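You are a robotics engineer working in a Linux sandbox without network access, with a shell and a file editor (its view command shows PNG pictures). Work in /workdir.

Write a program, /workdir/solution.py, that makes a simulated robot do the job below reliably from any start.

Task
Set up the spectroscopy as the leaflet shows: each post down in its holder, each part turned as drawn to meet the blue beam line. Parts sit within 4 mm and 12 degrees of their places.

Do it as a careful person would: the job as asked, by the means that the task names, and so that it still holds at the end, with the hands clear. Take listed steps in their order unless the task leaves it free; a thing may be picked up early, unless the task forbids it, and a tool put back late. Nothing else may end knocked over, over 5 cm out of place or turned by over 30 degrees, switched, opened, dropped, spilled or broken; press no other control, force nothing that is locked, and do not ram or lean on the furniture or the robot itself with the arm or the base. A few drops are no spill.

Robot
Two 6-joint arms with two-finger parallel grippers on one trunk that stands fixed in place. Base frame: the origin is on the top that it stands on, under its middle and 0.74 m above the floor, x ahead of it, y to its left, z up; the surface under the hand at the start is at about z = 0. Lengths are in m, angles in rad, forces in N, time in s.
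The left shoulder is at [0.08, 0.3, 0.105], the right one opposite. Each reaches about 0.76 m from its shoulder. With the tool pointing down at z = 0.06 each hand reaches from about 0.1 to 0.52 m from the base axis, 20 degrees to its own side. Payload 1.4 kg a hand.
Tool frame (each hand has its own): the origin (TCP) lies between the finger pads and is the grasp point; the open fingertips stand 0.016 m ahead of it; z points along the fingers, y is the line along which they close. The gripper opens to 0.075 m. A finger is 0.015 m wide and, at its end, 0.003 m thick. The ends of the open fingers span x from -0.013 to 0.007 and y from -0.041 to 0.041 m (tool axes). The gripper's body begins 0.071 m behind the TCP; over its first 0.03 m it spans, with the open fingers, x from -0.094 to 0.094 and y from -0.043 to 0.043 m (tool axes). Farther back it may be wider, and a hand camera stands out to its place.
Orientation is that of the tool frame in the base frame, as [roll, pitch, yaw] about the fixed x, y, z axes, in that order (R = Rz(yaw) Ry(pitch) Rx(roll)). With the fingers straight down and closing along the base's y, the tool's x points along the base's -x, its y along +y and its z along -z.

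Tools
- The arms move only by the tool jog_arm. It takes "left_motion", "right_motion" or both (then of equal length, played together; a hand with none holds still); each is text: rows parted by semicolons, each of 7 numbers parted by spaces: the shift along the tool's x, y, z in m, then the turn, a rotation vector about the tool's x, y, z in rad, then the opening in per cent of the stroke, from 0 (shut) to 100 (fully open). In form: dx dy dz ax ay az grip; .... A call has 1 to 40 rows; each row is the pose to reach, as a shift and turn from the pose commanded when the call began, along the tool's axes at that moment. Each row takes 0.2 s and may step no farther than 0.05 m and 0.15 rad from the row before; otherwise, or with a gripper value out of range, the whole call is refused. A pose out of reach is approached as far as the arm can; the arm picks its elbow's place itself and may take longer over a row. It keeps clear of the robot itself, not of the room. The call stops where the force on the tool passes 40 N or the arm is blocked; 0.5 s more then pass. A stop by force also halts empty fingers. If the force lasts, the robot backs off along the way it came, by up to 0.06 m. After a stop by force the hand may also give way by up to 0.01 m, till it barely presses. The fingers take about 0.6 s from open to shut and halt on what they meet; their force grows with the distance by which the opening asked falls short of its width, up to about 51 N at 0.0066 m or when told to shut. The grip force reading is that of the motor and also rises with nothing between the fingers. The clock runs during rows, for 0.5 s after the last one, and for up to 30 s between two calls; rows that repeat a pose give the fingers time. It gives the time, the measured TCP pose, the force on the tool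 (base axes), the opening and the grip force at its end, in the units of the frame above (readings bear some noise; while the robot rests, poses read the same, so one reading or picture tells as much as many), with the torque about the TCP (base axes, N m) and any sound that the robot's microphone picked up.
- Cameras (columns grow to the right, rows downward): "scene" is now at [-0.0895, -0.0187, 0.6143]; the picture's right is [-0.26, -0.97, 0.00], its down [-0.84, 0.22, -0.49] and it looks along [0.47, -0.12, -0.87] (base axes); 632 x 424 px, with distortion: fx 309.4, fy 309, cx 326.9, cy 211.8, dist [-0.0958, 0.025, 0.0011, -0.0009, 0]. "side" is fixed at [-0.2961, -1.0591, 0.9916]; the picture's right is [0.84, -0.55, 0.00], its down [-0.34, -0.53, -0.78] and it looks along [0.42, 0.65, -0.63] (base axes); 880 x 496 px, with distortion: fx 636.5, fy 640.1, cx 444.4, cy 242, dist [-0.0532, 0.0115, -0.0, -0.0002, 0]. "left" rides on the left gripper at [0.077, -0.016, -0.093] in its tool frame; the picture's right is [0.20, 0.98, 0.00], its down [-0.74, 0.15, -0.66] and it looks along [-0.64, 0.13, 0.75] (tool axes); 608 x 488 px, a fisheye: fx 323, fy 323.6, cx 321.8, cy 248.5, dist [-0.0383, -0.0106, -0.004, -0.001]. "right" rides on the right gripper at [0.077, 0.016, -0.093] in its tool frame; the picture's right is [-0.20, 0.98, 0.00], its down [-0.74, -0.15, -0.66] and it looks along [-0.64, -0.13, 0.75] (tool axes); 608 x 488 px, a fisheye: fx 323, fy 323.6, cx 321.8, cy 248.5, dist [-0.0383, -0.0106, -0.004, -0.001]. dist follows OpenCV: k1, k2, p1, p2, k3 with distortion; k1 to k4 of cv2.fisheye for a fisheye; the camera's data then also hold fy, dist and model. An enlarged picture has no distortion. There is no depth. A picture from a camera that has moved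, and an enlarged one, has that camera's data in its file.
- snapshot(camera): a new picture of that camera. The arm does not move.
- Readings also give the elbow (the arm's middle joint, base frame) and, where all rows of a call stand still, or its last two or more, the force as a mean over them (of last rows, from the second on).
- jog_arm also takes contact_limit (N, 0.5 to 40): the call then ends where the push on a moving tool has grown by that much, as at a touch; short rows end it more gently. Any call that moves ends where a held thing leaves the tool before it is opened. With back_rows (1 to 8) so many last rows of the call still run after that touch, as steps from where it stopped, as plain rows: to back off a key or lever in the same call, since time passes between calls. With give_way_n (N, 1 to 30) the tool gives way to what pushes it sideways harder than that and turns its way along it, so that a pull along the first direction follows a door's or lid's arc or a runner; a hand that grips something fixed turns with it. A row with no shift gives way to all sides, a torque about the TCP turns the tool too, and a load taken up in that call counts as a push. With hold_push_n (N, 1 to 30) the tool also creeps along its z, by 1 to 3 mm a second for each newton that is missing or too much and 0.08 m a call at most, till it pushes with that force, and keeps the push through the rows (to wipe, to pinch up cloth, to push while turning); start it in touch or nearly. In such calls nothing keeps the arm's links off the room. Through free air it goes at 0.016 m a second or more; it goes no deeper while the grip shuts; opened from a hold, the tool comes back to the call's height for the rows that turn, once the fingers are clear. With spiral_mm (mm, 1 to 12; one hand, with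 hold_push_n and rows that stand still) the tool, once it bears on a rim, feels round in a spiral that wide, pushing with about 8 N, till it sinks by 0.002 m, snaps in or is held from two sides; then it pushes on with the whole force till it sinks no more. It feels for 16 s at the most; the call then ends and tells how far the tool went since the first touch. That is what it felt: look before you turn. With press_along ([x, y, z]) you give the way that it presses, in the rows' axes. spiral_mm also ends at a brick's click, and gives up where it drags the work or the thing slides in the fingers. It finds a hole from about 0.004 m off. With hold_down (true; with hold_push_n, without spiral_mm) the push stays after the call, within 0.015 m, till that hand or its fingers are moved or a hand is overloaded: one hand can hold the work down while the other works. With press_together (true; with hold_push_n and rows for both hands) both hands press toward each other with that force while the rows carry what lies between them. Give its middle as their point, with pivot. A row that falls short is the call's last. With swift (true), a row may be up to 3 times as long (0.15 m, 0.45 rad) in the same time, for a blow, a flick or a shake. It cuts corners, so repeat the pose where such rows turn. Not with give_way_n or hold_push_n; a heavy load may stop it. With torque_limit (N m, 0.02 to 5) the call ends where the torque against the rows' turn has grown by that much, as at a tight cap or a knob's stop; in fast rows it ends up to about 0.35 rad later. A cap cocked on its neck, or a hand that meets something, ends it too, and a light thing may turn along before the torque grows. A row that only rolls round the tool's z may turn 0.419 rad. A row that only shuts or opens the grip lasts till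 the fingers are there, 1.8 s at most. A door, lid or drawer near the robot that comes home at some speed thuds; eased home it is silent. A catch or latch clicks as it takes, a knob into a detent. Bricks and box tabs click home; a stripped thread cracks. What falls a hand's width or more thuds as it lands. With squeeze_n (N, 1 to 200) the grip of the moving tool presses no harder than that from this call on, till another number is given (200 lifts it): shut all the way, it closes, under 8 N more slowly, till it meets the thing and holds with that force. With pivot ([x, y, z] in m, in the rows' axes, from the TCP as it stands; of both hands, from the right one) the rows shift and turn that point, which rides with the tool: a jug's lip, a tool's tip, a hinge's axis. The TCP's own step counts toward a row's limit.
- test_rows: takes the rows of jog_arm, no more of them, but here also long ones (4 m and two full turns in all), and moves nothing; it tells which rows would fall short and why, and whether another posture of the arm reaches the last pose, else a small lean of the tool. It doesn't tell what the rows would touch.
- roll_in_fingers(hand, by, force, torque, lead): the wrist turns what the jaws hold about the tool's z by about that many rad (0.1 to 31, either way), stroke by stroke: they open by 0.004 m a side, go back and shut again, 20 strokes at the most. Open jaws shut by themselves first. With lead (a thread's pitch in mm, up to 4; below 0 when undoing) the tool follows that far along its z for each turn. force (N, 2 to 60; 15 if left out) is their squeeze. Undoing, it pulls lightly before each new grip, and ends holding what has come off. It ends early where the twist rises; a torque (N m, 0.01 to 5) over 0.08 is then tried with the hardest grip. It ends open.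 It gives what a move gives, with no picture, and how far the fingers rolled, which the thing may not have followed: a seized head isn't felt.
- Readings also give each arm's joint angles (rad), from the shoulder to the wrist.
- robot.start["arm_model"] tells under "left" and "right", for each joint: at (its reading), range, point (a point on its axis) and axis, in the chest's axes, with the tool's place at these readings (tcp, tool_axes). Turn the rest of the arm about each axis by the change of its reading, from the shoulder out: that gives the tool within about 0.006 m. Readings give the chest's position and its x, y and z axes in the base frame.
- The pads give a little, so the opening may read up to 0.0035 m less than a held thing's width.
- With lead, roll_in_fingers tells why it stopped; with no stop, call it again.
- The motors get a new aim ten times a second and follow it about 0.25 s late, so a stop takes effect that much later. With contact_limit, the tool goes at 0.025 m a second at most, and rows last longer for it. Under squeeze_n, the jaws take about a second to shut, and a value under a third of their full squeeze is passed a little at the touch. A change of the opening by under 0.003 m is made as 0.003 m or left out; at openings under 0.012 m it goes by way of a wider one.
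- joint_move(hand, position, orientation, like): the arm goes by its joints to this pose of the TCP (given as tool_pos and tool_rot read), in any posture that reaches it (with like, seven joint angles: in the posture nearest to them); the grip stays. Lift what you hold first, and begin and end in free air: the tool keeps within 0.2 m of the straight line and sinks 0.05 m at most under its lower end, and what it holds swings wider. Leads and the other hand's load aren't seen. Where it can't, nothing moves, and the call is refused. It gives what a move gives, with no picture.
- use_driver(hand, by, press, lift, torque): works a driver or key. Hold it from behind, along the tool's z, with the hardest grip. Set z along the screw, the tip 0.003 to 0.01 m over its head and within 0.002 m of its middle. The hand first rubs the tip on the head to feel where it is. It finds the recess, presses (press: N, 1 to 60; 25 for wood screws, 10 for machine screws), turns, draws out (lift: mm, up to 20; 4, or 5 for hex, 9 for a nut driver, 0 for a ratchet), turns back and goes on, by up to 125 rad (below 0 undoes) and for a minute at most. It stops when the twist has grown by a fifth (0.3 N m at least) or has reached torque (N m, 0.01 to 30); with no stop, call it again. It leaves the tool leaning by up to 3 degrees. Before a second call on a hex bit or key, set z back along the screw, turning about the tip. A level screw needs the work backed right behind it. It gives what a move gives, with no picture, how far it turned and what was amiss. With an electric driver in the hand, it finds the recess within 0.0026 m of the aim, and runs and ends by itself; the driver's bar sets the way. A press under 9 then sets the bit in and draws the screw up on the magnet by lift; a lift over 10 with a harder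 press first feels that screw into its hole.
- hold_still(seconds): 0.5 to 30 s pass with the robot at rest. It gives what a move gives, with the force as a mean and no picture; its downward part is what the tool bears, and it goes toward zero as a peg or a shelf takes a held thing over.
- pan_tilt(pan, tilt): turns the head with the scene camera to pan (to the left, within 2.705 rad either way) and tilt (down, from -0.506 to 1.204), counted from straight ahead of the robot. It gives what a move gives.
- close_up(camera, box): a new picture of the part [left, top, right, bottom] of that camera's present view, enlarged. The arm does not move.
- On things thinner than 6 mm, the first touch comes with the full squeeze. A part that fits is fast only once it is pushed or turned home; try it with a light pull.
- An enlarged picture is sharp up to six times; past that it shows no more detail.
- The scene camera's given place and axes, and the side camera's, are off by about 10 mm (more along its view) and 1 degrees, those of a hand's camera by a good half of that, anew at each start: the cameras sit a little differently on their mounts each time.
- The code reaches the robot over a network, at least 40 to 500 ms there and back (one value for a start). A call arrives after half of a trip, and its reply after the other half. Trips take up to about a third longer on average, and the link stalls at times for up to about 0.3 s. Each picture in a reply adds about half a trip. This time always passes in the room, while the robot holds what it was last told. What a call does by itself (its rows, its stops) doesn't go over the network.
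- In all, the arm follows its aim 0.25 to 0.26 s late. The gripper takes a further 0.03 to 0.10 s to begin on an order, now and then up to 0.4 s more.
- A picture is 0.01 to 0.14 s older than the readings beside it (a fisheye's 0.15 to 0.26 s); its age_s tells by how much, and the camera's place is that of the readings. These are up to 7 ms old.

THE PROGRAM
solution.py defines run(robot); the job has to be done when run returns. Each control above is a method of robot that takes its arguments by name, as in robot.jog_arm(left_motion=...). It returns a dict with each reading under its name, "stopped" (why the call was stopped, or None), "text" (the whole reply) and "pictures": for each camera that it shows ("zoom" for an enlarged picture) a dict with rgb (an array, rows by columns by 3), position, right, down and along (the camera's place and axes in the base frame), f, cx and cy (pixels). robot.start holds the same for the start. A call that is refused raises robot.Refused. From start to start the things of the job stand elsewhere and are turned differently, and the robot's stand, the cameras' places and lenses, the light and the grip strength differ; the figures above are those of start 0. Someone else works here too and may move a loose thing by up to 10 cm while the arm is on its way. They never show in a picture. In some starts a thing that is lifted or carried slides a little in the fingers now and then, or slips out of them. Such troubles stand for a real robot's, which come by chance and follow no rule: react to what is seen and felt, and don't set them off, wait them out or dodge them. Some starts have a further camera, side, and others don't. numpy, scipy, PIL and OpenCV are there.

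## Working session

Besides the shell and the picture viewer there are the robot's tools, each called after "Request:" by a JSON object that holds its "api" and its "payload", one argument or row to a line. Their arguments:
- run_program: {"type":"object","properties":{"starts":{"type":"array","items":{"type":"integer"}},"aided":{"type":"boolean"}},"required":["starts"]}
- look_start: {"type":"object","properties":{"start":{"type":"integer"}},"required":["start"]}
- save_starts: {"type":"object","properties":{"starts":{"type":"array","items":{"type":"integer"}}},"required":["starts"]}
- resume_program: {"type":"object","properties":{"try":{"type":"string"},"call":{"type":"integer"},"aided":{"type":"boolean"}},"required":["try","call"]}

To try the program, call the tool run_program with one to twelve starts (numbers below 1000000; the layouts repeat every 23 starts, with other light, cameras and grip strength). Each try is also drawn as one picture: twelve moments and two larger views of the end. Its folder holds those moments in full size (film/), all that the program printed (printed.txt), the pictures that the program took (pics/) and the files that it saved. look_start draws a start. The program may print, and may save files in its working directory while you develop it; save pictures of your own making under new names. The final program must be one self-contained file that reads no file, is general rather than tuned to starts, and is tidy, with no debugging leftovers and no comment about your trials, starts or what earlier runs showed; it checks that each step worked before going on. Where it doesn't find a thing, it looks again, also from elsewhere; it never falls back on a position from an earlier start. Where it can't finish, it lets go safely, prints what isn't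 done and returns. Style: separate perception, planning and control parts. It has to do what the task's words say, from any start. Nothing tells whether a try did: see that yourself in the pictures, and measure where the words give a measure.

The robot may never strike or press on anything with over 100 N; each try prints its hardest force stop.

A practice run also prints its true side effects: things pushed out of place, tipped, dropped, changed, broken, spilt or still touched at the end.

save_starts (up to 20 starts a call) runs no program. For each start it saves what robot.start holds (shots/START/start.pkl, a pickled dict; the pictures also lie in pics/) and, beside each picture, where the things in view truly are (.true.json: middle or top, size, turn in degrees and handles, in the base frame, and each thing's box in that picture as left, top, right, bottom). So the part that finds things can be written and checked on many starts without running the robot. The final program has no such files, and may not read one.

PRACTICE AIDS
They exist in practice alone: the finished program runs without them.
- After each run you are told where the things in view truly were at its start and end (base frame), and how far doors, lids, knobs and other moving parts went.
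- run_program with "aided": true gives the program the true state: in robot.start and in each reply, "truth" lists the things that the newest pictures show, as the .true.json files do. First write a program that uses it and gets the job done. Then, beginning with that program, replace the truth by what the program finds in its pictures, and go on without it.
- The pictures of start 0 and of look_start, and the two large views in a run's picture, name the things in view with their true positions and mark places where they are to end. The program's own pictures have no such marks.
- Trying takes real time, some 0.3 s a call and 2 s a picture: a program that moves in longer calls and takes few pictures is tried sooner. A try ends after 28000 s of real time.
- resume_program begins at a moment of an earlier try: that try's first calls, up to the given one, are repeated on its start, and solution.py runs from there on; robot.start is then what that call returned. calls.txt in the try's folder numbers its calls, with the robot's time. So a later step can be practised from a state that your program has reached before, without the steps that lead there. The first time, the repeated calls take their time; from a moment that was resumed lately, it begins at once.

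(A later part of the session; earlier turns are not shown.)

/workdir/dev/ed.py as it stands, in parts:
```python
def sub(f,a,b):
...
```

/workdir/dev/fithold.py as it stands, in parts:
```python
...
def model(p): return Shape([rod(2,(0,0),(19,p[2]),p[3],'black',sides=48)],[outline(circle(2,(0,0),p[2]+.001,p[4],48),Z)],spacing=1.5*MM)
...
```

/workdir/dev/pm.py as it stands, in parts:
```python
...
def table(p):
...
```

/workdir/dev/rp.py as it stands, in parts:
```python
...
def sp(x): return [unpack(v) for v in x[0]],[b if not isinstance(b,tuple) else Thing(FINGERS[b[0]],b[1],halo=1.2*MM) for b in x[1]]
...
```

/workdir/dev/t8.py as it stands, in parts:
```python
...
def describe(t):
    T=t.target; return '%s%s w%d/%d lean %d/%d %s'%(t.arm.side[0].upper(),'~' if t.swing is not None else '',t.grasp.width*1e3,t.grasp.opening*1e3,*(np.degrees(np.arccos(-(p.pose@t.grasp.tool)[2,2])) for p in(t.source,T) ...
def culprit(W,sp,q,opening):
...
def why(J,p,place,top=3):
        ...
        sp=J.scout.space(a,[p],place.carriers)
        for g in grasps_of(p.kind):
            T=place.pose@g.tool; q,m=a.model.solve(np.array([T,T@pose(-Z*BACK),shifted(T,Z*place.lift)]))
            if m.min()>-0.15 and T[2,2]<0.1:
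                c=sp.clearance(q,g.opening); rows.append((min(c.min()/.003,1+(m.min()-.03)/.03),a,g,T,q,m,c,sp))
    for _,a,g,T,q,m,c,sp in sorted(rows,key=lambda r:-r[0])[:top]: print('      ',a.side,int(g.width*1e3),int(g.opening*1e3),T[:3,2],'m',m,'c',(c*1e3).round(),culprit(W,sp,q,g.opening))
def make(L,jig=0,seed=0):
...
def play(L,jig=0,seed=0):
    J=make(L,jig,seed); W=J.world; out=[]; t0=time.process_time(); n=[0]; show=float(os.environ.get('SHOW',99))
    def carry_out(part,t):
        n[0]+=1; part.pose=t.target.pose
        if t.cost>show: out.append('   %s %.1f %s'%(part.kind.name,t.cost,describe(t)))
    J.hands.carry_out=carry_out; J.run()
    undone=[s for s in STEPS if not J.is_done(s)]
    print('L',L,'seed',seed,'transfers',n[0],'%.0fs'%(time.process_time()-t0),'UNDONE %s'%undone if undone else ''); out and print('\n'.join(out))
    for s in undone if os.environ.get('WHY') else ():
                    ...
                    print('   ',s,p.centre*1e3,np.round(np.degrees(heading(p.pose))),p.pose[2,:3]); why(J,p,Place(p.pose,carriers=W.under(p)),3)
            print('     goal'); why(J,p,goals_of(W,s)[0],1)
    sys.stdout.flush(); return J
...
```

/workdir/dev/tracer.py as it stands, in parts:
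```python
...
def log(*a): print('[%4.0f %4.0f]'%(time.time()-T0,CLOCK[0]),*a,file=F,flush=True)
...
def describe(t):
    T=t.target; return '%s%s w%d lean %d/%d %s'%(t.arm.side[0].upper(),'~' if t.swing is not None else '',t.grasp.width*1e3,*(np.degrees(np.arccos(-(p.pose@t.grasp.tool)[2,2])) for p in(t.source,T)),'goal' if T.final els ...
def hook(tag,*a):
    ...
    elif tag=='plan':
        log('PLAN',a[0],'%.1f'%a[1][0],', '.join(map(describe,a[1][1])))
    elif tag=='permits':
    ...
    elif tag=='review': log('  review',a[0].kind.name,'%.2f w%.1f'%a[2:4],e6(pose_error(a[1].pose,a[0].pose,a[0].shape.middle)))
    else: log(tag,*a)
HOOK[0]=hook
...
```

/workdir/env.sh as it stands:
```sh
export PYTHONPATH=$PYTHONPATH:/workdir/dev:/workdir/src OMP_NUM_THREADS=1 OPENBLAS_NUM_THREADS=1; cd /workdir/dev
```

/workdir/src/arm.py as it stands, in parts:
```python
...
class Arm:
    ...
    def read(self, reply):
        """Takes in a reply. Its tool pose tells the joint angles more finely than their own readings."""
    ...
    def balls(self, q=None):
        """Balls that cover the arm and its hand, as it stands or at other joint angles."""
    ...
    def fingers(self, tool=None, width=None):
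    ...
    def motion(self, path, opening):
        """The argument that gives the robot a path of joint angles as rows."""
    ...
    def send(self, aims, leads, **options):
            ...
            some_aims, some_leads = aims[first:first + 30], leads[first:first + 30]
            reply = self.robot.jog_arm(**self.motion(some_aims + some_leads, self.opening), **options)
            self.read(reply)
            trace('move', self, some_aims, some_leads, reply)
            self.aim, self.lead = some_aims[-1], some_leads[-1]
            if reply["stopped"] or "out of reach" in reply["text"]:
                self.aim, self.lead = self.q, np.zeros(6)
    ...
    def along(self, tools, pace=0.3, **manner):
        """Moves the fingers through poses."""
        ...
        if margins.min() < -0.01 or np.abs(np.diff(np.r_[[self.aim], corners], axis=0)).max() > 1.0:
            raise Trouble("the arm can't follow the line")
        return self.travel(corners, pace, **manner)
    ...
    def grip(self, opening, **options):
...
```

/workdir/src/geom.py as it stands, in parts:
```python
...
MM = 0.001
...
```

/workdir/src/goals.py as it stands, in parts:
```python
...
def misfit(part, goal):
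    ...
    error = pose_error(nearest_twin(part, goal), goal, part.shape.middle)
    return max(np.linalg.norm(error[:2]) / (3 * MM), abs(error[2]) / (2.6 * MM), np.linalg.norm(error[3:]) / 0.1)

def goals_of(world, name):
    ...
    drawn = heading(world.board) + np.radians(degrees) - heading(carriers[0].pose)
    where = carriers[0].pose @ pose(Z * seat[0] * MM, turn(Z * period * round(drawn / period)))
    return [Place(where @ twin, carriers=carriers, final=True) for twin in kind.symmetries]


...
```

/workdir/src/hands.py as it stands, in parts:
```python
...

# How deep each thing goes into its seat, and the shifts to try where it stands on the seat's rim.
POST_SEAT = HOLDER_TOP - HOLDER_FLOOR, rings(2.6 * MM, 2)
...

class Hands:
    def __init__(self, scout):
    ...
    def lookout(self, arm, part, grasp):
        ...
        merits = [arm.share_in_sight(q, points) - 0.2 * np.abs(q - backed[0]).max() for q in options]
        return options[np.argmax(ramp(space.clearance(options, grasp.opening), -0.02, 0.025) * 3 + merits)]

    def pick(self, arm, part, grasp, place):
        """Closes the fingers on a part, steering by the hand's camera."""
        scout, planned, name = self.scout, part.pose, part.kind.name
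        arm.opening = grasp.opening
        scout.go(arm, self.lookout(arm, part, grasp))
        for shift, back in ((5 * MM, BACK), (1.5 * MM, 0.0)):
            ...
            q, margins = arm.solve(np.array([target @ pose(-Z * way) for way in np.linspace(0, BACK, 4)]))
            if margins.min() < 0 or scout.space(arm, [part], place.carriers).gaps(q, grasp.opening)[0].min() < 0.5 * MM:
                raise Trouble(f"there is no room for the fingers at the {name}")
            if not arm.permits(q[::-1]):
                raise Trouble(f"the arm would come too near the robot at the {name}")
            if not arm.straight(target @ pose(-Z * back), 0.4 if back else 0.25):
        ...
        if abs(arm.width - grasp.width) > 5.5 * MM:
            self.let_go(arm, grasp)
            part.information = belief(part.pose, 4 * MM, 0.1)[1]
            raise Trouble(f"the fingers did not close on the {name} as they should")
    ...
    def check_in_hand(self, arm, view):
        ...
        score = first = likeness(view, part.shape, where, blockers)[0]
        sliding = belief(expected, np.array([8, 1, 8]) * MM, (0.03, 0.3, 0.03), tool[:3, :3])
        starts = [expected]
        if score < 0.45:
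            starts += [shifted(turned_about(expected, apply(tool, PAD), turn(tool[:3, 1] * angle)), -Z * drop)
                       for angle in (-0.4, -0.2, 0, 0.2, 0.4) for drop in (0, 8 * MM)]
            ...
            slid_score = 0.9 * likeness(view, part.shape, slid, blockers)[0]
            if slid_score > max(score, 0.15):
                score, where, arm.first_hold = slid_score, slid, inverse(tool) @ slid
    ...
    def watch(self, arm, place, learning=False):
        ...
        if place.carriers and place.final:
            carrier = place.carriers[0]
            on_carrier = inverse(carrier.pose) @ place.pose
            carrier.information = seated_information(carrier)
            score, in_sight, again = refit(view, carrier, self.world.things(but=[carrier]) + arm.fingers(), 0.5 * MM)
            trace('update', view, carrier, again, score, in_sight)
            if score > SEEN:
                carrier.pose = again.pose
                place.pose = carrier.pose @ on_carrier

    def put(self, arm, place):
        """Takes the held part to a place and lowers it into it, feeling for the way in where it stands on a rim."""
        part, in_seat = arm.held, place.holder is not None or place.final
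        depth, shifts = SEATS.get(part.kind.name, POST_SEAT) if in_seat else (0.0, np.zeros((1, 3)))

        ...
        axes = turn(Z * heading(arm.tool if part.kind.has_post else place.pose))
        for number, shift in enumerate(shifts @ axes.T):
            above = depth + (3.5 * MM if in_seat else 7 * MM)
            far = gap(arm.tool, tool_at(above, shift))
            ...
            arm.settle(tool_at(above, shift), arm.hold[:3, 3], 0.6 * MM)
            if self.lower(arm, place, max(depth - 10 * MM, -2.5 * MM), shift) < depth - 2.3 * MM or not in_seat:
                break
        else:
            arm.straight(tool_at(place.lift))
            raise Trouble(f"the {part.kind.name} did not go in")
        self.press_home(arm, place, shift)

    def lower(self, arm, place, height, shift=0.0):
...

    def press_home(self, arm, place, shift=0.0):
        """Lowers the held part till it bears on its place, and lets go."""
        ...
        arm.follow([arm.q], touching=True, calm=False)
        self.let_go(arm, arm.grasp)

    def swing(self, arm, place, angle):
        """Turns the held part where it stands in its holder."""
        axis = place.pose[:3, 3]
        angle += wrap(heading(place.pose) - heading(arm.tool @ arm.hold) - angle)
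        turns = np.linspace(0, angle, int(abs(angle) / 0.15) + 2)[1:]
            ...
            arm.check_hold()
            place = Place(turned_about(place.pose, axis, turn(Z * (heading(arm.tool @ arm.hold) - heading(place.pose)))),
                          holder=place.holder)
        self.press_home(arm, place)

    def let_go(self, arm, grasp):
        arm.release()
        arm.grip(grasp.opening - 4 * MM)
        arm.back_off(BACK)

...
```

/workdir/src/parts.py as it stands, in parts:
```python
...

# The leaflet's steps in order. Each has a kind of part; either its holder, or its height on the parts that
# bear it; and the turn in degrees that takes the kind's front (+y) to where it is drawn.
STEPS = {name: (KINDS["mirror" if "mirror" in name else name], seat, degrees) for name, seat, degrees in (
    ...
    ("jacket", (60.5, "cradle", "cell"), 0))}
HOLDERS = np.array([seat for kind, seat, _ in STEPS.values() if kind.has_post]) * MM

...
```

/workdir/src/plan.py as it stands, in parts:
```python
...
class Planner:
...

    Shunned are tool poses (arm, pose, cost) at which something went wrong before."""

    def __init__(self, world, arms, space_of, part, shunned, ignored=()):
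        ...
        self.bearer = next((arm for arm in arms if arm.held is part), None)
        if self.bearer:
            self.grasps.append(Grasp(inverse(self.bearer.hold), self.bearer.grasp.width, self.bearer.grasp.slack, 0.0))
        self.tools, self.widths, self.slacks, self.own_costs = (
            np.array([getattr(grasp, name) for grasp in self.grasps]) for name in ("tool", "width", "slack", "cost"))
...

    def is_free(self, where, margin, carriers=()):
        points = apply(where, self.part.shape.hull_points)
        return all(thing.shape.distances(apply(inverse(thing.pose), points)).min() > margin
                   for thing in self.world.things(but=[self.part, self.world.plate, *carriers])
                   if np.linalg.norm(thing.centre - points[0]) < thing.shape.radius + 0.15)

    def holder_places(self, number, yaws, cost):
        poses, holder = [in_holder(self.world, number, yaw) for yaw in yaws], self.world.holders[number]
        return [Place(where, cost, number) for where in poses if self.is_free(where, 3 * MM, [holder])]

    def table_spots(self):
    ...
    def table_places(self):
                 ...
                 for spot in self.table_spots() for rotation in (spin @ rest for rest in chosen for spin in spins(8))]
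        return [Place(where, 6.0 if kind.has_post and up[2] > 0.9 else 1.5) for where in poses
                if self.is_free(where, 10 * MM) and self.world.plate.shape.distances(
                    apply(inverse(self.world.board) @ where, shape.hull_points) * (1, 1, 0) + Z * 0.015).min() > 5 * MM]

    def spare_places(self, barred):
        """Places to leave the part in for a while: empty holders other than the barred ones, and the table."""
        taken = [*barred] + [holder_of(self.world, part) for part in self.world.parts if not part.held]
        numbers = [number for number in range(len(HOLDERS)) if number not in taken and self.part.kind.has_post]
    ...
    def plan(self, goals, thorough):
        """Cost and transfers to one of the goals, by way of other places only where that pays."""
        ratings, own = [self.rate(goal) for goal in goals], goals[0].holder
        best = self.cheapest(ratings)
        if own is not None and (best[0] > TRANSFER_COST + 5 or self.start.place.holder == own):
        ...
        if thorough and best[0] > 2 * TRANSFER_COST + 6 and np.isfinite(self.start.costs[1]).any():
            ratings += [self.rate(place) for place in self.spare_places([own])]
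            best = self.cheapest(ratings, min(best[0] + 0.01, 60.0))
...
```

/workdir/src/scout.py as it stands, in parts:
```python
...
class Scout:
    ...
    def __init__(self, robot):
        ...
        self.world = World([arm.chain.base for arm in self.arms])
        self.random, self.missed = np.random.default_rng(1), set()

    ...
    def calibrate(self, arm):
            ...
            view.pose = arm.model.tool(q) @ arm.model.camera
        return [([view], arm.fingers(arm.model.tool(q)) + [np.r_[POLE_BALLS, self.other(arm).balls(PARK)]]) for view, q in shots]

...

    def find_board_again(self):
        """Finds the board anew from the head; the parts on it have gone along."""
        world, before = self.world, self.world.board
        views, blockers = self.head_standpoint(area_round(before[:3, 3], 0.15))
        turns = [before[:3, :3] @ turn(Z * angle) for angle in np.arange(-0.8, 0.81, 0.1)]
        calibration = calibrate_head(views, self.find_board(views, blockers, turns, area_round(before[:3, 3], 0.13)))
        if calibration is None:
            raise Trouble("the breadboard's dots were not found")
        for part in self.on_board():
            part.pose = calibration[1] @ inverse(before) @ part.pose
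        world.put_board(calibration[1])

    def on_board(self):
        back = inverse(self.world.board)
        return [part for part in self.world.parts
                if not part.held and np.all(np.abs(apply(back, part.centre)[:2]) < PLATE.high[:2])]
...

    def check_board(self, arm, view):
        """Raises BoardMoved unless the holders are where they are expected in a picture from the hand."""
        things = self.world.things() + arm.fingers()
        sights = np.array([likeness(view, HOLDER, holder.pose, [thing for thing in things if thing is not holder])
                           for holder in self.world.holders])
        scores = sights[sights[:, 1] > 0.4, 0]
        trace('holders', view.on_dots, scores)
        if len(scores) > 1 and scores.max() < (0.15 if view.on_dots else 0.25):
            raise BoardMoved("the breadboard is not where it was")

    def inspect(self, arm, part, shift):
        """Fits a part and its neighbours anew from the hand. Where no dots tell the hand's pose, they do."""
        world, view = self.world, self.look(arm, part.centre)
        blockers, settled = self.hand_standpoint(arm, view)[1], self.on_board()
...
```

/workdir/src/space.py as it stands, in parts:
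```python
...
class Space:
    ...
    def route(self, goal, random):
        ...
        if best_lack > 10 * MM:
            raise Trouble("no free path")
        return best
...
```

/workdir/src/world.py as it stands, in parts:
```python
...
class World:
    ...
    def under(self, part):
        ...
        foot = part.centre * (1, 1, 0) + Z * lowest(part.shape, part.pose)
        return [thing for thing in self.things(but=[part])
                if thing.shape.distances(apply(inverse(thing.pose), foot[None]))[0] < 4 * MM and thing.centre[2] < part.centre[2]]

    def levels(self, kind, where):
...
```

```bash
cd /workdir; cat src/geom.py | sed -n 1,119p | grep -n "^def \|^class \|^[A-Z]" ; sed -n 1,40p src/fit.py | head -5; grep -n "^def \|^class " src/fit.py src/search.py src/view.py src/shape.py src/kin.py src/body.py; cat dev/ed.py; cat src/body.py
```

```text
7:def trace(*a,**k): HOOK[0](*a,**k)
8:HOOK=[lambda *a,**k:None]
14:class Trouble(Exception):
18:class Changed(Trouble):
22:class BoardMoved(Trouble):
26:class Lost(Trouble):
38:MM = 0.001
39:X, Y, Z = np.eye(3)
42:def unit(v):
47:def turn(vector):
52:def turn_vector(rotation):
56:def turn_between(a, b):
64:def angle_between(a, b):
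68:def spins(count, whole=2 * np.pi):
73:def wrap(angle, period=2 * np.pi):
77:def pose(position=(0, 0, 0), rotation=None):
85:def inverse(p):
89:def nudge(vector):
94:def apply(p, points):
98:def shifted(p, shift):
102:def turned_about(p, point, rotation):
107:def heading(p):
111:def gap(a, b):
117:def blend(a, b, share):
from view import *
from body import *
#--
# ======================================================================
# Perception, part 2: fitting a shape to a picture
src/fit.py:8:def hidden(view, points, blockers):
src/fit.py:26:class EdgeMatches:
src/fit.py:62:def pose_error(where, reference, middle):
src/fit.py:67:def belief(reference, shifts, turns, axes=np.eye(3)):
src/fit.py:73:def fit_pose(view, shape, where, beliefs, blockers, reach=4 * MM):
src/fit.py:98:def likeness(view, shape, where, blockers):
src/search.py:7:def scan(view, shape, turns, spot, grain, steps=7):
src/search.py:36:def best_guesses(guesses, shape, twins, count):
src/search.py:48:def shows_paint(view, paint, points, radius):
src/search.py:60:def board_dots(view, board):
src/search.py:78:def fit_dots(view, board, reach=7 * MM, least=12, spreads=(0.03, 0.1)):
src/view.py:10:class View:
src/view.py:101:def shrunk(image, factor):
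src/view.py:106:def layers(view):
src/view.py:112:def coarse_maps(view, factor):
src/view.py:126:def open_maps(view, factor, _version):
src/view.py:131:def sample(image, pixels):
src/view.py:140:def edge_tensor(rgb, blur):
src/view.py:151:def across(tensor, nx, ny):
src/view.py:157:def ramp(value, start, end):
src/view.py:161:def paint_fits(colours):
src/shape.py:12:def block(xs, ys, zs, paint, bevel=0.0):
src/shape.py:21:def circle(axis, centre, level, radius, sides=24):
src/shape.py:28:def rod(axis, centre, ends, radius, paint, bevel=(0.0, 0.0), sides=24):
src/shape.py:35:def solid(corners, paint):
src/shape.py:39:def outline(corners, normal, paint=None):
src/shape.py:44:class Shape:
src/shape.py:177:def thinned(numbers, weights, count):
src/kin.py:7:class Chain:
src/body.py:15:def finger_pieces(sign, opening=0.0):
src/body.py:21:def finger_points():
src/body.py:38:def hand_balls(opening, camera):
src/body.py:47:def hand_blockers(tool, opening):
src/body.py:52:def arm_balls(chain, q):
src/body.py:66:def moved_balls(tools, balls):
def sub(f,a,b):
    f='/workdir/src/%s.py'%f if '/' not in f else f
    s=open(f).read(); assert s.count(a)==1,(f,s.count(a),a); open(f,'w').write(s.replace(a,b,1))
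from parts import *
from kin import *
#--
# ======================================================================
# The robot's body: the hand in its tool frame, and balls that cover an arm
# ======================================================================

STROKE = 75 * MM
PAD = np.array([-2, 0, 7]) * MM
# Sections of a finger in mm: z, the x of its slanted edge, its inner and its outer y.
FINGER_SECTIONS = np.array([(15.5, -5.3, 0, 2.5), (-11.7, -29, 1.1, 7.45), (-50, -63, 2.8, 23.7), (-71, -70, 3, 26)])
FINGER_FRONT = 6.6


def finger_pieces(sign, opening=0.0):
    sections = [[(x, sign * (y + opening / MM / 2), z) for x in (far, FINGER_FRONT) for y in (inner, outer)]
                for z, far, inner, outer in FINGER_SECTIONS]
    return [solid(a + b, "black") for a, b in zip(sections, sections[1:])]


def finger_points():
    points = []
    for z in (15.5, 11, 6, 0, -6, -12, -21, -31, -41, -51, -61, -71):
        far, inner, outer = (np.interp(-z, -FINGER_SECTIONS[:, 0], column) for column in FINGER_SECTIONS.T[1:])
        count = int((FINGER_FRONT - far) / (7 - 0.15 * z)) + 2
        points += [(x, y, z) for x in np.linspace(far, FINGER_FRONT, count) for y in (inner, outer)]
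    return np.array(points) * MM


FINGERS = {sign: Shape(finger_pieces(sign), spacing=10 * MM) for sign in SIGNS}
FINGER_POINTS = finger_points()
PALM = Shape([block((-94, 9), (-64, 64), (-101, -62), "black")], spacing=20 * MM)
PALM_BALLS = np.array([(x, y, -86, 17) for x in np.linspace(-80, -7, 5) for y in np.linspace(-31, 31, 4)]
                      + [(-44, 0, -120, 38), (-44, 0, -160, 40)]) * MM
HAND_CORNERS = np.array([(x, y, -86, 17) for x in (-80, -7) for y in (-31, 31)] + [(82, 0, -100, 23)]) * MM


def hand_balls(opening, camera):
    """Rows of (x, y, z, radius) that cover a hand whose camera sits at the given pose."""
    fingers = np.concatenate([(FINGER_POINTS + Y * opening / 2) * (1, sign, 1) for sign in SIGNS])
    lens = camera[:3, 3] - 8 * MM * camera[:3, 2]
    stalk = [(*(lens + share * (np.array([0, 0, -0.125]) - lens)), 11 * MM) for share in (0.3, 0.55, 0.8)]
    slides = [(x, sign * (opening / 2 + 0.014), -0.076, 0.014) for x in np.linspace(-0.083, -0.005, 5) for sign in SIGNS]
    return np.r_[np.c_[fingers, np.zeros(len(fingers))], slides, PALM_BALLS, stalk, [(*lens, 23 * MM)]]


def hand_blockers(tool, opening):
    """Shapes and poses of the pieces of a hand that its own camera sees."""
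    return [(FINGERS[sign], tool @ pose(Y * sign * opening / 2)) for sign in SIGNS] + [(PALM, tool)]


def arm_balls(chain, q):
    """Balls (..., n, 4) that cover the links from the shoulder to the wrist."""
    joints = chain.skeleton(q)
    shoulder, elbow, bend, wrist = (joints[..., k, :] for k in range(4))
    normal = unit(np.cross(Z, shoulder - chain.base))
    crank = elbow - 0.058 * np.cross(normal, unit(bend - elbow))
    centres = ([shoulder + share * (elbow - shoulder) for share in np.linspace(0.15, 1, 7)]
               + [crank + share * (bend - crank) for share in np.linspace(0.1, 1, 7)]
               + [wrist, wrist - 0.055 * np.cross(normal, unit(wrist - bend))])
    radii = np.array([42, 40, 40, 40, 42, 46, 52, 50, 44, 40, 40, 40, 42, 46, 42, 42]) * MM
    centres = np.stack(centres, -2)
    return np.concatenate([centres, np.broadcast_to(radii[:, None], centres.shape[:-1] + (1,))], -1)


def moved_balls(tools, balls):
    """Balls of the tool frame at the tool poses (..., 4, 4)."""
    centres = balls[:, :3] @ np.swapaxes(tools[..., :3, :3], -1, -2) + tools[..., None, :3, 3]
    return np.concatenate([centres, np.broadcast_to(balls[:, 3:], centres.shape[:-1] + (1,))], -1)


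# What stands fixed: the head's pole, and each arm's foot with its plate.
POLE_BALLS = np.array([(0.01 - 0.3 * z, 0, z, 0.048 if z < 0.12 else 0.035) for z in np.arange(0.02, 0.45, 0.035)]
                      + [(-0.13, 0, z, 0.09) for z in (0.5, 0.56, 0.62)])
ARM_FOOT = Shape([block((-38, 38), (-102, 102), (0, 8), "black"), rod(2, (0, 0), (0, 65), 42, "black", sides=8),
                  rod(2, (0, 0), (65, 145), 58, "black", sides=8)], spacing=20 * MM)
FOOT_HULL = Shape([(np.r_[ARM_FOOT.pieces[0][0], ARM_FOOT.pieces[1][0]], "black"), ARM_FOOT.pieces[2]], spacing=20 * MM)
```

```bash
cd /workdir; . ./env.sh; cp -r ../src ../src_bak7 2>/dev/null
cat > ../src/job.py <<'EOF'
from hands import *
#--
# ======================================================================
# The job
# ======================================================================

TRIES_PER_STEP = 16
EASY = 13.0


class Job:
    def __init__(self, robot):
        self.scout = Scout(robot)
        self.world, self.arms, self.hands = self.scout.world, self.scout.arms, Hands(self.scout)
        self.accepted, self.shunned, self.tries = set(), [], dict.fromkeys(STEPS, 0)

    def is_done(self, name):
        """Whether a step is met. Once it was, or after many tries, the task's own limits are enough."""
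        lenient = name in self.accepted or self.tries[name] > TRIES_PER_STEP // 3
        return part_of(self.world, name, 1.5 if lenient else 1.0) is not None

    def planner(self, part, ignored=()):
        shunned = [entry for kind, *entry in self.shunned if kind is part.kind]
        return Planner(self.world, self.arms, self.scout.space, part, shunned, ignored)

    def spare_parts(self, name):
        """The parts that no other step has taken."""
        taken = [part_of(self.world, other, 1.5) for other in STEPS if other != name]
        return [part for part in self.world.parts if part not in taken]

    def plan(self, name):
        """The cost of a step, the part to take for it, and that part's transfers."""
        parts = [part for part in self.spare_parts(name) if part.kind is STEPS[name][0]]
        goals, best = goals_of(self.world, name), (np.inf, None, [])
        planners = [self.planner(part) for part in [part for part in parts if part.held] or parts]
        for thorough, planner in [(thorough, planner) for thorough in (False, True) for planner in planners]:
            if not thorough or best[0] > EASY:
                cost, transfers = planner.plan(goals, thorough)
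                best = min(best, (cost, planner.part, transfers), key=lambda plan: plan[0])
        trace('plan', name, best)
        return best

    def plan_room(self, name):
        """Like a plan for the step, but for moving aside a loose part that is in its way."""
        parts, goals = self.spare_parts(name), goals_of(self.world, name)
        for part in (part for part in parts if part.kind is STEPS[name][0]):
            ends = np.array([part.centre, goals[0].pose[:3, 3]])

            def distance(point):
                return np.linalg.norm((ends - point)[:, :2], axis=1).min()

            near = sorted((other for other in parts if other is not part and distance(other.centre) < 0.17),
                          key=lambda other: distance(other.centre))[:4]
            for group in [[other] for other in near] + [near[:count] for count in range(2, len(near) + 1)]:
                for other in group if self.planner(part, group).plan(goals, True)[1] else ():
                    planner = self.planner(other)
                    transfers = planner.leave([place for place in planner.spare_places()
                                               if place.holder is None and distance(place.pose[:3, 3]) > 0.19])
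                    if transfers:
                        trace('plan', 'room for ' + name, (0, other, transfers))
                        return 0.0, other, transfers
        return np.inf, None, []

    def attempt(self, part, transfer):
        """Makes a transfer, and puts right what is known of the table if it fails."""
        try:
            self.hands.carry_out(part, transfer)
        except Lost as lost:
            print(lost)
            self.scout.find_again(lost.part)
        except Changed as change:
            print(change)
        except Trouble as trouble:
            print(trouble)
            arm = transfer.arm
            tool = transfer.target.pose @ inverse(arm.hold) if arm.held else part.pose @ transfer.grasp.tool
            self.shunned.append((part.kind, arm, tool, trouble.cost))
            if isinstance(trouble, BoardInDoubt):
                self.scout.find_board_again()

    def set_down(self):
        """Frees the hands: what they hold goes back to where it came from, or to any free place."""
        for arm in self.arms:
            for _ in range(5):
                if arm.held:
                    planner, source = self.planner(arm.held), self.hands.source
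                    blindly = Transfer(arm, arm.grasp, None, source, [arm.hold_width + 10 * MM] * 2)
                    self.attempt(arm.held, (planner.leave([source] + planner.spare_places()) or [blindly])[0])

    def do_step(self, name, limit):
        """Works at a step for as long as there is a plan for it that costs less than the limit."""
        failures = 0
        while not self.is_done(name) and goals_of(self.world, name) and self.tries[name] < TRIES_PER_STEP:
            cost, part, transfers = self.plan(name)
            holding = any(arm.held for arm in self.arms)
            if not transfers and not holding and limit == np.inf:
                cost, part, transfers = self.plan_room(name)
            if not holding and not cost < limit:
                break
            self.tries[name] += 1
            if transfers:
                self.attempt(part, transfers[0])
            failures = failures + 1 if any(arm.held for arm in self.arms) else 0
            if failures > 3 or not transfers or part.kind is not STEPS[name][0]:
                self.set_down()
        self.set_down()
        if self.is_done(name):
            self.accepted.add(name)

    def do_stage(self, names):
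        """Does the steps of one of the leaflet's pictures. A hard one waits till the others have made room."""
        for limit in (2 * EASY, 100.0, np.inf, np.inf):
            for name in names:
                try:
                    self.do_step(name, limit)
                except Trouble as trouble:
                    print(trouble)
                    self.tries[name] += 1

    def run(self):
        self.scout.survey()
        for _ in range(3):
            for names in STAGES:
                self.do_stage(names)
            self.scout.review()
            if all(map(self.is_done, STEPS)):
                break

    def finish(self):
        """Lets go of everything and takes the hands clear."""
        if self.world.plate:
            self.set_down()
        for arm in self.arms:
            self.scout.park(arm)


def run(robot):
    job = Job(robot)
    for phase in (job.run, job.finish):
        try:
            phase()
        except Exception as error:
            trace('error')
            print(f"Could not go on: {error}")
    undone = [name for name in STEPS if job.world.plate is None or not job.is_done(name)]
    print("Not done: " + ", ".join(undone) if undone else "All parts are set up.")
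EOF
sed -n 10,37p ../src/geom.py
```

```text
# ======================================================================
# What can go wrong
# ======================================================================

class Trouble(Exception):
    """A step did not go as planned."""


class Changed(Trouble):
    """Things are not as they were when the step was planned."""


class BoardMoved(Trouble):
    """The breadboard is not where it was."""


class Lost(Trouble):
    """A part is not where it was thought to be."""

    def __init__(self, part, how):
        super().__init__(f"the {part.kind.name} {how}")
        self.part = part


# ======================================================================
# Geometry: poses are 4 x 4 matrices, lengths in m, angles in rad
# ======================================================================
```

```bash
cd /workdir; . ./env.sh
cat > /tmp/e1.py <<'EOF'
from ed import sub
sub('geom','''class Trouble(Exception):
    """A step did not go as planned."""

''','''class Trouble(Exception):
    """A step did not go as planned. Trying it the same way again counts as costlier by so much."""

    cost = 2.0


class Barred(Trouble):
    """The arm can't get to a pose."""

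    cost = 8.0

''')
sub('geom','''class BoardMoved(Trouble):
    """The breadboard is not where it was."""
''','''class BoardInDoubt(Trouble):
    """The breadboard may not be where it was."""

    cost = 1.0
''')
sub('parts','''# The leaflet's steps in order. Each has a kind of part; either its holder, or its height on the parts that
# bear it; and the turn in degrees that takes the kind's front (+y) to where it is drawn.''','''# The leaflet's steps in order, four to a picture. Each has a kind of part; either its holder, or its height on
# the parts that bear it; and the turn in degrees that takes the kind's front (+y) to where it is drawn.''')
sub('parts','''HOLDERS = np''','''STAGES = [list(STEPS)[first:first + 4] for first in range(0, len(STEPS), 4)]
HOLDERS = np''')
sub('world','''        return [thing for thing in self.things(but=[part])
                if thing.shape.distances(apply(inverse(thing.pose), foot[None]))[0] < 4 * MM and thing.centre[2] < part.centre[2]]
''','''        return [thing for thing in self.things(but=[part]) if thing.centre[2] < part.centre[2]
                and thing.shape.distances(apply(inverse(thing.pose), foot[None]))[0] < 4 * MM]

    def riders(self, part):
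        """The parts that lie on a part."""
        return [other for other in self.parts if not (part.held or other.held or other.kind.has_post)
                and part in self.under(other)]
''')
sub('plan','''        if self.bearer:
            self.start.costs[:], self.start.checked[:] = np.inf, True
''','''        self.riders = [rider for rider in world.riders(part) if rider not in ignored]
        if self.riders:
            self.start.costs[1] = np.inf
        if self.bearer:
            self.start.costs[:], self.start.checked[:] = np.inf, True
''')
sub('plan','''    def is_free(self, where, margin, carriers=()):
        points = apply(where, self.part.shape.hull_points)
        return all(thing.shape.distances(apply(inverse(thing.pose), points)).min() > margin
                   for thing in self.world.things(but=[self.part, self.world.plate, *carriers])
                   if np.linalg.norm(thing.centre - points[0]) < thing.shape.radius + 0.15)

    def holder_places(self, number, yaws, cost):
        poses, holder = [in_holder(self.world, number, yaw) for yaw in yaws], self.world.holders[number]
        return [Place(where, cost, number) for where in poses if self.is_free(where, 3 * MM, [holder])]
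''','''    def is_free(self, place, margin):
        points, holder = apply(place.pose, self.part.shape.hull_points), place.holder
        passed = [self.world.plate, *self.ignored, *self.riders, *place.carriers]
        return all(thing.shape.distances(apply(inverse(thing.pose), points)).min() > margin
                   for thing in self.world.things(but=passed + ([] if holder is None else [self.world.holders[holder]]))
                   if np.linalg.norm(thing.centre - points[0]) < thing.shape.radius + 0.15)

    def holder_places(self, number, yaws, cost):
        places = [Place(in_holder(self.world, number, yaw), cost, number) for yaw in yaws]
        return [place for place in places if self.is_free(place, 3 * MM)]
''')
sub('plan','''        return [Place(where, 6.0 if kind.has_post and up[2] > 0.9 else 1.5) for where in poses
                if self.is_free(where, 10 * MM) and self.world.plate.shape.distances(
                    apply(inverse(self.world.board) @ where, shape.hull_points) * (1, 1, 0) + Z * 0.015).min() > 5 * MM]

    def spare_places(self, barred):
        """Places to leave the part in for a while: empty holders other than the barred ones, and the table."""
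        taken = [*barred] + [''','''        places = [Place(where, 6.0 if kind.has_post and up[2] > 0.9 else 1.5) for where in poses]
        return [place for place in places if self.is_free(place, 10 * MM) and PLATE.distances(
            apply(inverse(self.world.board) @ place.pose, shape.hull_points) * (1, 1, 0) + Z * 0.015).min() > 5 * MM]

    def spare_places(self, barred=None):
        """Places to leave the part in for a while: empty holders other than the barred one, and the table."""
        taken = [barred] + [''')
sub('plan','''        ratings, own = [self.rate(goal) for goal in goals], goals[0].holder
''','''        if not self.is_free(goals[0], MM):
            return np.inf, []
        ratings, own = [self.rate(goal) for goal in goals], goals[0].holder
''')
sub('plan','self.spare_places([own])','self.spare_places(own)')
sub('plan','''    Shunned are tool poses (arm, pose, cost) at which something went wrong before."""''','''    Shunned are tool poses (arm, pose, cost) at which something went wrong before. Ignored things count as absent."""''')
sub('goals','''    return max(np.linalg.norm(error[:2]) / (3 * MM), abs(error[2]) / (2.6 * MM), np.linalg.norm(error[3:]) / 0.1)''',
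'''    return max(np.linalg.norm(error[:2]) / (3 * MM), error[2] / (3 * MM), -error[2] / (6 * MM),
               np.linalg.norm(error[3:]) / 0.1)''')
sub('goals','''    where = carriers[0].pose @ pose(Z * seat[0] * MM, turn(Z * period * round(drawn / period)))
''','''    where = carriers[0].pose @ pose(Z * seat[0] * MM, turn(Z * period * round(drawn / period)))
    where[2, 3] = HOLDER_FLOOR + seat[0] * MM
''')
# ---- arm
sub('arm','''            reply = self.robot.jog_arm(**self.motion(some_aims + some_leads, self.opening), **options)
''','''            try:
                reply = self.robot.jog_arm(**self.motion(some_aims + some_leads, self.opening), **options)
            except self.robot.Refused as refusal:
                raise Barred(f"a move was refused: {refusal}") from None
''')
sub('arm','''raise Trouble("the arm can't follow the line")''','''raise Barred("the arm can't follow the line")''')
sub('space','''raise Trouble("no free path")''','''raise Barred("there is no free path")''')
# ---- scout
sub('scout','''        self.random, self.missed = np.random.default_rng(1), set()''','''        self.random, self.missed, self.board_confirmed = np.random.default_rng(1), set(), False''')
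a=open('/workdir/src/scout.py').read()
i,j=a.index('    def find_board_again'),a.index('    def on_board')
a=a[:i]+'''    def find_board_again(self):
        """Finds the board anew from the head. If it has moved, the parts on it have gone along."""
        world, before, self.board_confirmed = self.world, self.world.board, True
        views, blockers = self.head_standpoint(area_round(before[:3, 3], 0.15))
        turns = [before[:3, :3] @ turn(Z * angle) for angle in np.arange(-0.8, 0.81, 0.1)]
        seen = self.find_board(views, blockers, turns, area_round(before[:3, 3], 0.13))
        fits = [(view, sight_board(view, seen, blockers)) for view in views if view.lens]
        boards = [flattened(view.pose @ fit[0]) for view, fit in fits if fit]
        trace('boards', [gap(board, before) for board in boards])
        if boards and all(np.any(np.array(gap(board, before)) > (4 * MM, 0.02)) for board in boards):
            for part in self.on_board():
                part.pose = boards[0] @ inverse(before) @ part.pose
            world.put_board(boards[0])

'''+a[j:]
i,j=a.index('    def check_board'),a.index('    def inspect')
a=a[:i]+'''    def check_board(self, arm, view):
        """Raises BoardInDoubt if a picture from the hand shows neither dots nor holders where they should be."""
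        if view.on_dots or self.board_confirmed:
            return
        things = self.world.things() + arm.fingers()
        sights = np.array([likeness(view, HOLDER, holder.pose, [thing for thing in things if thing is not holder])
                           for holder in self.world.holders])
        scores = sights[sights[:, 1] > 0.4, 0]
        trace('holders', view.on_dots, scores)
        if len(scores) > 1 and scores.max() < 0.25:
            raise BoardInDoubt("the breadboard is not seen where it was")

'''+a[j:]
open('/workdir/src/scout.py','w').write(a)
sub('scout','''        return [([view], arm.fingers(arm.model.tool(q)) + [np.r_[POLE_BALLS, self.other(arm).balls(PARK)]]) for view, q in shots]''','''        parked = np.r_[POLE_BALLS, self.other(arm).balls(PARK)]
        return [([view], arm.fingers(arm.model.tool(q)) + [parked]) for view, q in shots]''')
sub('job','''        failures = 0
        while''','''        failures, self.scout.board_confirmed = 0, False
        while''')
sub('job','(2 * EASY, 100.0, np.inf, np.inf)','(EASY + 6, 100.0, np.inf, np.inf)')
# ---- hands
a=open('/workdir/src/hands.py').read()
i,j=a.index('# How deep each'),a.index('class Hands')
a=a[:i]+'''# For each seat: how deep it is, the height under which a part is surely in, and the shifts to try from its rim.
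POST_SEAT = HOLDER_TOP - HOLDER_FLOOR, 27.7 * MM, np.r_[rings(1.6 * MM, 1), rings(1.8 * MM, 2)]
SEATS = {"cube": (5 * MM, 3.6 * MM, rings(1.5 * MM, 1)), "cell": (10 * MM, 7 * MM, np.outer([0, 3, -3], X) * MM),
         "jacket": (11 * MM, 7 * MM, np.outer([0, 1, -1, 0, 2, -2, 1, -1, 3, -3], X) * MM)}


'''+a[j:]
open('/workdir/src/hands.py','w').write(a)
sub('hands','space.clearance(options, grasp.opening)','space.clearance(options, arm.opening)')
sub('hands','''    def pick(self, arm, part, grasp, place):
        """Closes the fingers on a part, steering by the hand's camera."""
        scout, planned, name = self.scout, part.pose, part.kind.name
        arm.opening = grasp.opening
''','''    def pick(self, arm, part, grasp, place, opening):
        """Closes the fingers on a part, steering by the hand's camera."""
        scout, planned, name = self.scout, part.pose, part.kind.name
        arm.opening = opening
''')
sub('hands','''.gaps(q, grasp.opening)[0].min() < 0.5 * MM:''','''.gaps(q, opening)[0].min() < 0.5 * MM:''')
sub('hands','''raise Trouble(f"the arm would come too near''','''raise Barred(f"the arm would come too near''')
sub('hands','''            self.let_go(arm, grasp)
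            part.information''','''            self.let_go(arm, opening)
            part.information''')
sub('hands','''        sliding = belief(expected, np.array([8, 1, 8]) * MM, (0.03, 0.3, 0.03), tool[:3, :3])
''','''        downward = unit(np.cross(tool[:3, 1], np.cross(-Z, tool[:3, 1])))
        sliding = belief(expected, np.array([3, 1, 8]) * MM, (0.03, 0.3, 0.03),
                         np.c_[np.cross(tool[:3, 1], downward), tool[:3, 1], downward])
''')
sub('hands','''turn(tool[:3, 1] * angle)), -Z * drop)''','''turn(tool[:3, 1] * angle)), downward * drop)''')
sub('hands','''            if slid_score > max(score, 0.15):''','''            if slid_score > max(score, first + 0.02, 0.15):''')
sub('hands','''            carrier.information = seated_information(carrier)
            score, in_sight, again = refit(view, carrier, self.world.things(but=[carrier]) + arm.fingers(), 0.5 * MM)
            trace('update', view, carrier, again, score, in_sight)
            if score > SEEN:
                carrier.pose = again.pose
                place.pose = carrier.pose @ on_carrier
''','''            upright = Thing(carrier.shape, pose(carrier.pose[:3, 3], turn(Z * heading(carrier.pose))), carrier.kind)
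            upright.pose[:, 3] = in_holder(self.world, holder_of(self.world, carrier), 0)[:, 3]
            upright.information = belief(upright.pose, (MM, MM, 0.5 * MM), (0.012, 0.012, 0.15))[1]
            score, in_sight, again = refit(view, upright, self.world.things(but=[carrier]) + arm.fingers(), 0.5 * MM)
            trace('update', view, carrier, again, score, in_sight)
            if score > SEEN:
                carrier.pose = again.pose
                place.pose = carrier.pose @ on_carrier
                place.pose[2, 3] = height
''')
sub('hands','''            carrier = place.carriers[0]
''','''            carrier, height = place.carriers[0], place.pose[2, 3]
''')
sub('hands','''    def put(self, arm, place):''','''    def put(self, arm, place, opening):''')
sub('hands','''        depth, shifts = SEATS.get(part.kind.name, POST_SEAT) if in_seat else (0.0, np.zeros((1, 3)))''','''        depth, inside, shifts = SEATS.get(part.kind.name, POST_SEAT) if in_seat else (0.0, np.inf, np.zeros((1, 3)))''')
sub('hands','''        for number, shift in enumerate(shifts @ axes.T):
''','''        heights = []
        for number, shift in enumerate(shifts @ axes.T):
''')
sub('hands','''            if self.lower(arm, place, max(depth - 10 * MM, -2.5 * MM), shift) < depth - 2.3 * MM or not in_seat:
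                break
        else:
            arm.straight(tool_at(place.lift))
            raise Trouble(f"the {part.kind.name} did not go in")
        self.press_home(arm, place, shift)
''','''            heights.append(self.lower(arm, place, max(inside - 5 * MM, -2.5 * MM) if in_seat else -2.5 * MM, shift))
            if heights[-1] < max(inside, np.median(heights) - 3 * MM):
                break
        else:
            arm.straight(tool_at(place.lift))
            raise BoardInDoubt(f"the {part.kind.name} did not go in")
        self.press_home(arm, place, opening, shift)
''')
sub('hands','def press_home(self, arm, place, shift=0.0):','def press_home(self, arm, place, opening, shift=0.0):')
sub('hands','''        self.let_go(arm, arm.grasp)

    def swing(self, arm, place, angle):''','''        self.let_go(arm, opening)

    def swing(self, arm, place, angle, opening):''')
sub('hands','''        axis = place.pose[:3, 3]
        angle +=''','''        part, axis = arm.held, place.pose[:3, 3]
        angle +=''')
sub('hands','''            place = Place(turned_about(place.pose, axis, turn(Z * (heading(arm.tool @ arm.hold) - heading(place.pose)))),
                          holder=place.holder)
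        self.press_home(arm, place)

    def let_go(self, arm, grasp):
        arm.release()
        arm.grip(grasp.opening - 4 * MM)
''','''            short = heading(arm.tool @ arm.hold) - heading(place.pose)
            place = Place(turned_about(place.pose, axis, turn(Z * short)), holder=place.holder)
        self.press_home(arm, place, opening)

    def let_go(self, arm, opening):
        arm.release()
        arm.grip(opening)
''')
sub('hands','''        part, axis = arm.held, place.pose[:3, 3]
''','''        axis = place.pose[:3, 3]
''')
sub('hands','''        arm = transfer.arm
        if arm.held is None:
            self.pick(arm, part, transfer.grasp, transfer.source)
            if transfer.swing is None:
                self.lift(arm, transfer.source)
        if transfer.swing is None:
            self.put(arm, transfer.target)
        else:
            self.swing(arm, transfer.target, transfer.swing)
''','''        arm, riders = transfer.arm, self.world.riders(part)
        opening = min(transfer.openings[1], transfer.grasp.width + 12 * MM)
        if arm.held is None:
            self.pick(arm, part, transfer.grasp, transfer.source, transfer.openings[0])
            if transfer.swing is None:
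                self.lift(arm, transfer.source)
        if transfer.swing is None:
            self.put(arm, transfer.target, opening)
        else:
            before = part.pose
            self.swing(arm, transfer.target, transfer.swing, opening)
            for rider in riders:
                rider.pose = part.pose @ inverse(before) @ rider.pose
''')
sub('/workdir/dev/tracer.py',"""log('PLAN',a[0],'%.1f'%a[1][0],', '.join(map(describe,a[1][1])))""","""log('PLAN',a[0],'%.1f'%a[1][0],', '.join(map(describe,a[1][2])))""")
sub('/workdir/dev/tracer.py',"""'%s%s w%d lean %d/%d %s'%(t.arm.side[0].upper(),'~' if t.swing is not None else '',t.grasp.width*1e3,""","""'%s%s w%d/%d/%d lean %d/%d %s'%(t.arm.side[0].upper(),'~' if t.swing is not None else '',t.grasp.width*1e3,t.openings[0]*1e3,t.openings[1]*1e3,""")
sub('/workdir/dev/tracer.py',"""    else: log(tag,*a)""","""    elif tag=='error': import traceback; log('ERROR',traceback.format_exc())
    else: log(tag,*a)""")
f='/workdir/dev/t8.py'
sub(f,"t.grasp.opening*1e3","t.openings[0]*1e3")
sub(f,"c=sp.clearance(q,g.opening)","c=sp.clearance(q,g.width+.008)")
sub(f,"int(g.opening*1e3),T[:3,2],'m',m,'c',(c*1e3).round(),culprit(W,sp,q,g.opening)","T[:3,2],'m',m,'c',(c*1e3).round(),culprit(W,sp,q,g.width+.008)")
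sub(f,"        for g in grasps_of(p.kind):","        for g in grasps_of(p.kind)[::1+len(grasps_of(p.kind))//500]:")
sub(f,"""            print('     goal'); why(J,p,goals_of(W,s)[0],1)""","""                    print('     goal'); why(J,p,goals_of(W,s)[0],1)""")
sub(f,"""        n[0]+=1; part.pose=t.target.pose
""","""        n[0]+=1; part.pose=t.target.pose; order.append(part.kind.name[:4]+('' if t.target.final else '~' if t.swing is not None else '*'))
""")
sub(f,"n=[0]; show","n=[0]; order=[]; show")
sub(f,"'UNDONE %s'%undone if undone else '')","'UNDONE %s'%undone if undone else '',' '.join(order) if n[0]>12 or undone else '')")
EOF
python /tmp/e1.py && (WHY=1 SHOW=14 timeout 560 python t8.py 0 1 2 3 4 5 6 7 8 9 10 > /tmp/a.txt 2>&1 & WHY=1 SHOW=14 timeout 560 python t8.py 11 12 13 14 15 16 17 18 19 20 21 > /tmp/b.txt 2>&1; wait); cat /tmp/a.txt /tmp/b.txt
```

```text
L 0 seed 0 transfers 17 5s  mirr crad cube mirr* mirr mirr* mirr* mirr dete* dete cube cell iris* iris wave coll jack
L 1 seed 0 transfers 17 5s  mirr* mirr crad cube mirr* mirr dete cube* cube cell mirr* mirr* mirr iris wave coll jack
L 2 seed 0 transfers 15 2s  mirr crad cube mirr* mirr mirr* mirr* mirr dete cube cell iris wave coll jack
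L 3 seed 0 transfers 17 4s  mirr* mirr crad cube mirr* mirr* mirr mirr* mirr* mirr dete cube cell iris wave coll jack
L 4 seed 0 transfers 16 2s  mirr crad cube mirr* mirr mirr* mirr dete* dete cube cell iris wave coll jack* jack
L 5 seed 0 transfers 16 2s  mirr* mirr crad cube mirr* mirr mirr* mirr* mirr dete cube cell iris wave coll jack
L 6 seed 0 transfers 15 6s UNDONE ['cube'] mirr crad* crad cube* cube mirr* mirr mirr* mirr dete cell iris wave coll jack
    cube [ 440.82 -322.42   10.11] 49.0 [0. 0. 1.]
       right 20 [ 0.32  0.38 -0.87] m [0.63 0.61 0.63] c [-1. 10.  2.] mirror -1 stand 6 plate 12
       right 20 [ 0.32  0.38 -0.87] m [0.63 0.61 0.63] c [-2.  8.  2.] mirror -2 stand 1 bounds/table 6
       right 20 [-0.2   0.17 -0.96] m [ 0.15 -0.02  0.04] c [ 1. 12. 15.] leaflet 1 stand 3 mirror 3
     goal
       right 20 [ 0.    0.5  -0.87] m [0.36 0.19 0.24] c [18. 25. 25.] 
L 7 seed 0 transfers 12 3s UNDONE ['cradle', 'cell', 'jacket'] mirr* mirr cube mirr* mirr mirr* mirr dete cube iris wave coll
    cradle [602.01 600.68  36.01] 117.0 [-0. -0.  1.]
     goal
       left 36 [ 0.25  0.   -0.97] m [0.53 0.49 0.47] c [19. 25. 25.] 
L 8 seed 0 transfers 15 2s  mirr crad cube mirr* mirr mirr* mirr* mirr dete cube cell iris wave coll jack
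L 9 seed 0 transfers 16 4s  mirr* mirr crad cube mirr* mirr mirr* mirr* mirr dete cube cell iris wave coll jack
L 10 seed 0 transfers 19 8s  mirr* mirr* mirr crad cube mirr* mirr* mirr mirr* mirr* mirr dete cube cell iris wave coll* coll jack
L 11 seed 0 transfers 15 5s  mirr crad cube mirr* mirr mirr* mirr dete cube cell iris wave coll* coll jack
L 12 seed 0 transfers 17 5s  mirr* mirr crad cube mirr* mirr* mirr dete cube cell mirr* mirr* mirr iris wave coll jack
L 13 seed 0 transfers 17 3s  mirr* mirr crad cube* cube mirr* mirr mirr* mirr* mirr dete cube cell iris wave coll jack
L 14 seed 0 transfers 17 6s  mirr* mirr* mirr crad cube mirr* mirr* mirr mirr* mirr dete cube cell iris wave coll jack
L 15 seed 0 transfers 18 5s  mirr* mirr crad cube mirr* mirr* mirr mirr* mirr* mirr dete cube* cube cell iris wave coll jack
L 16 seed 0 transfers 17 3s  mirr* mirr crad cube mirr* mirr mirr* mirr dete* dete cube cell iris* iris wave coll jack
L 17 seed 0 transfers 19 4s  mirr* mirr crad cube mirr* mirr mirr* mirr* mirr dete cube cell iris wave* wave coll* coll* coll jack
L 18 seed 0 transfers 18 3s  mirr crad* crad cube mirr* mirr* mirr mirr* mirr* mirr dete* dete cube cell iris wave coll jack
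L 19 seed 0 transfers 16 5s  mirr crad cube mirr* mirr dete cube cell mirr* mirr* mirr iris wave coll jack* jack
L 20 seed 0 transfers 18 2s  mirr* mirr crad cube* cube mirr* mirr mirr* mirr dete cube cell iris* iris wave coll* coll jack
L 21 seed 0 transfers 16 3s  mirr crad cube mirr* mirr* mirr mirr* mirr* mirr dete cube cell iris wave coll jack
```

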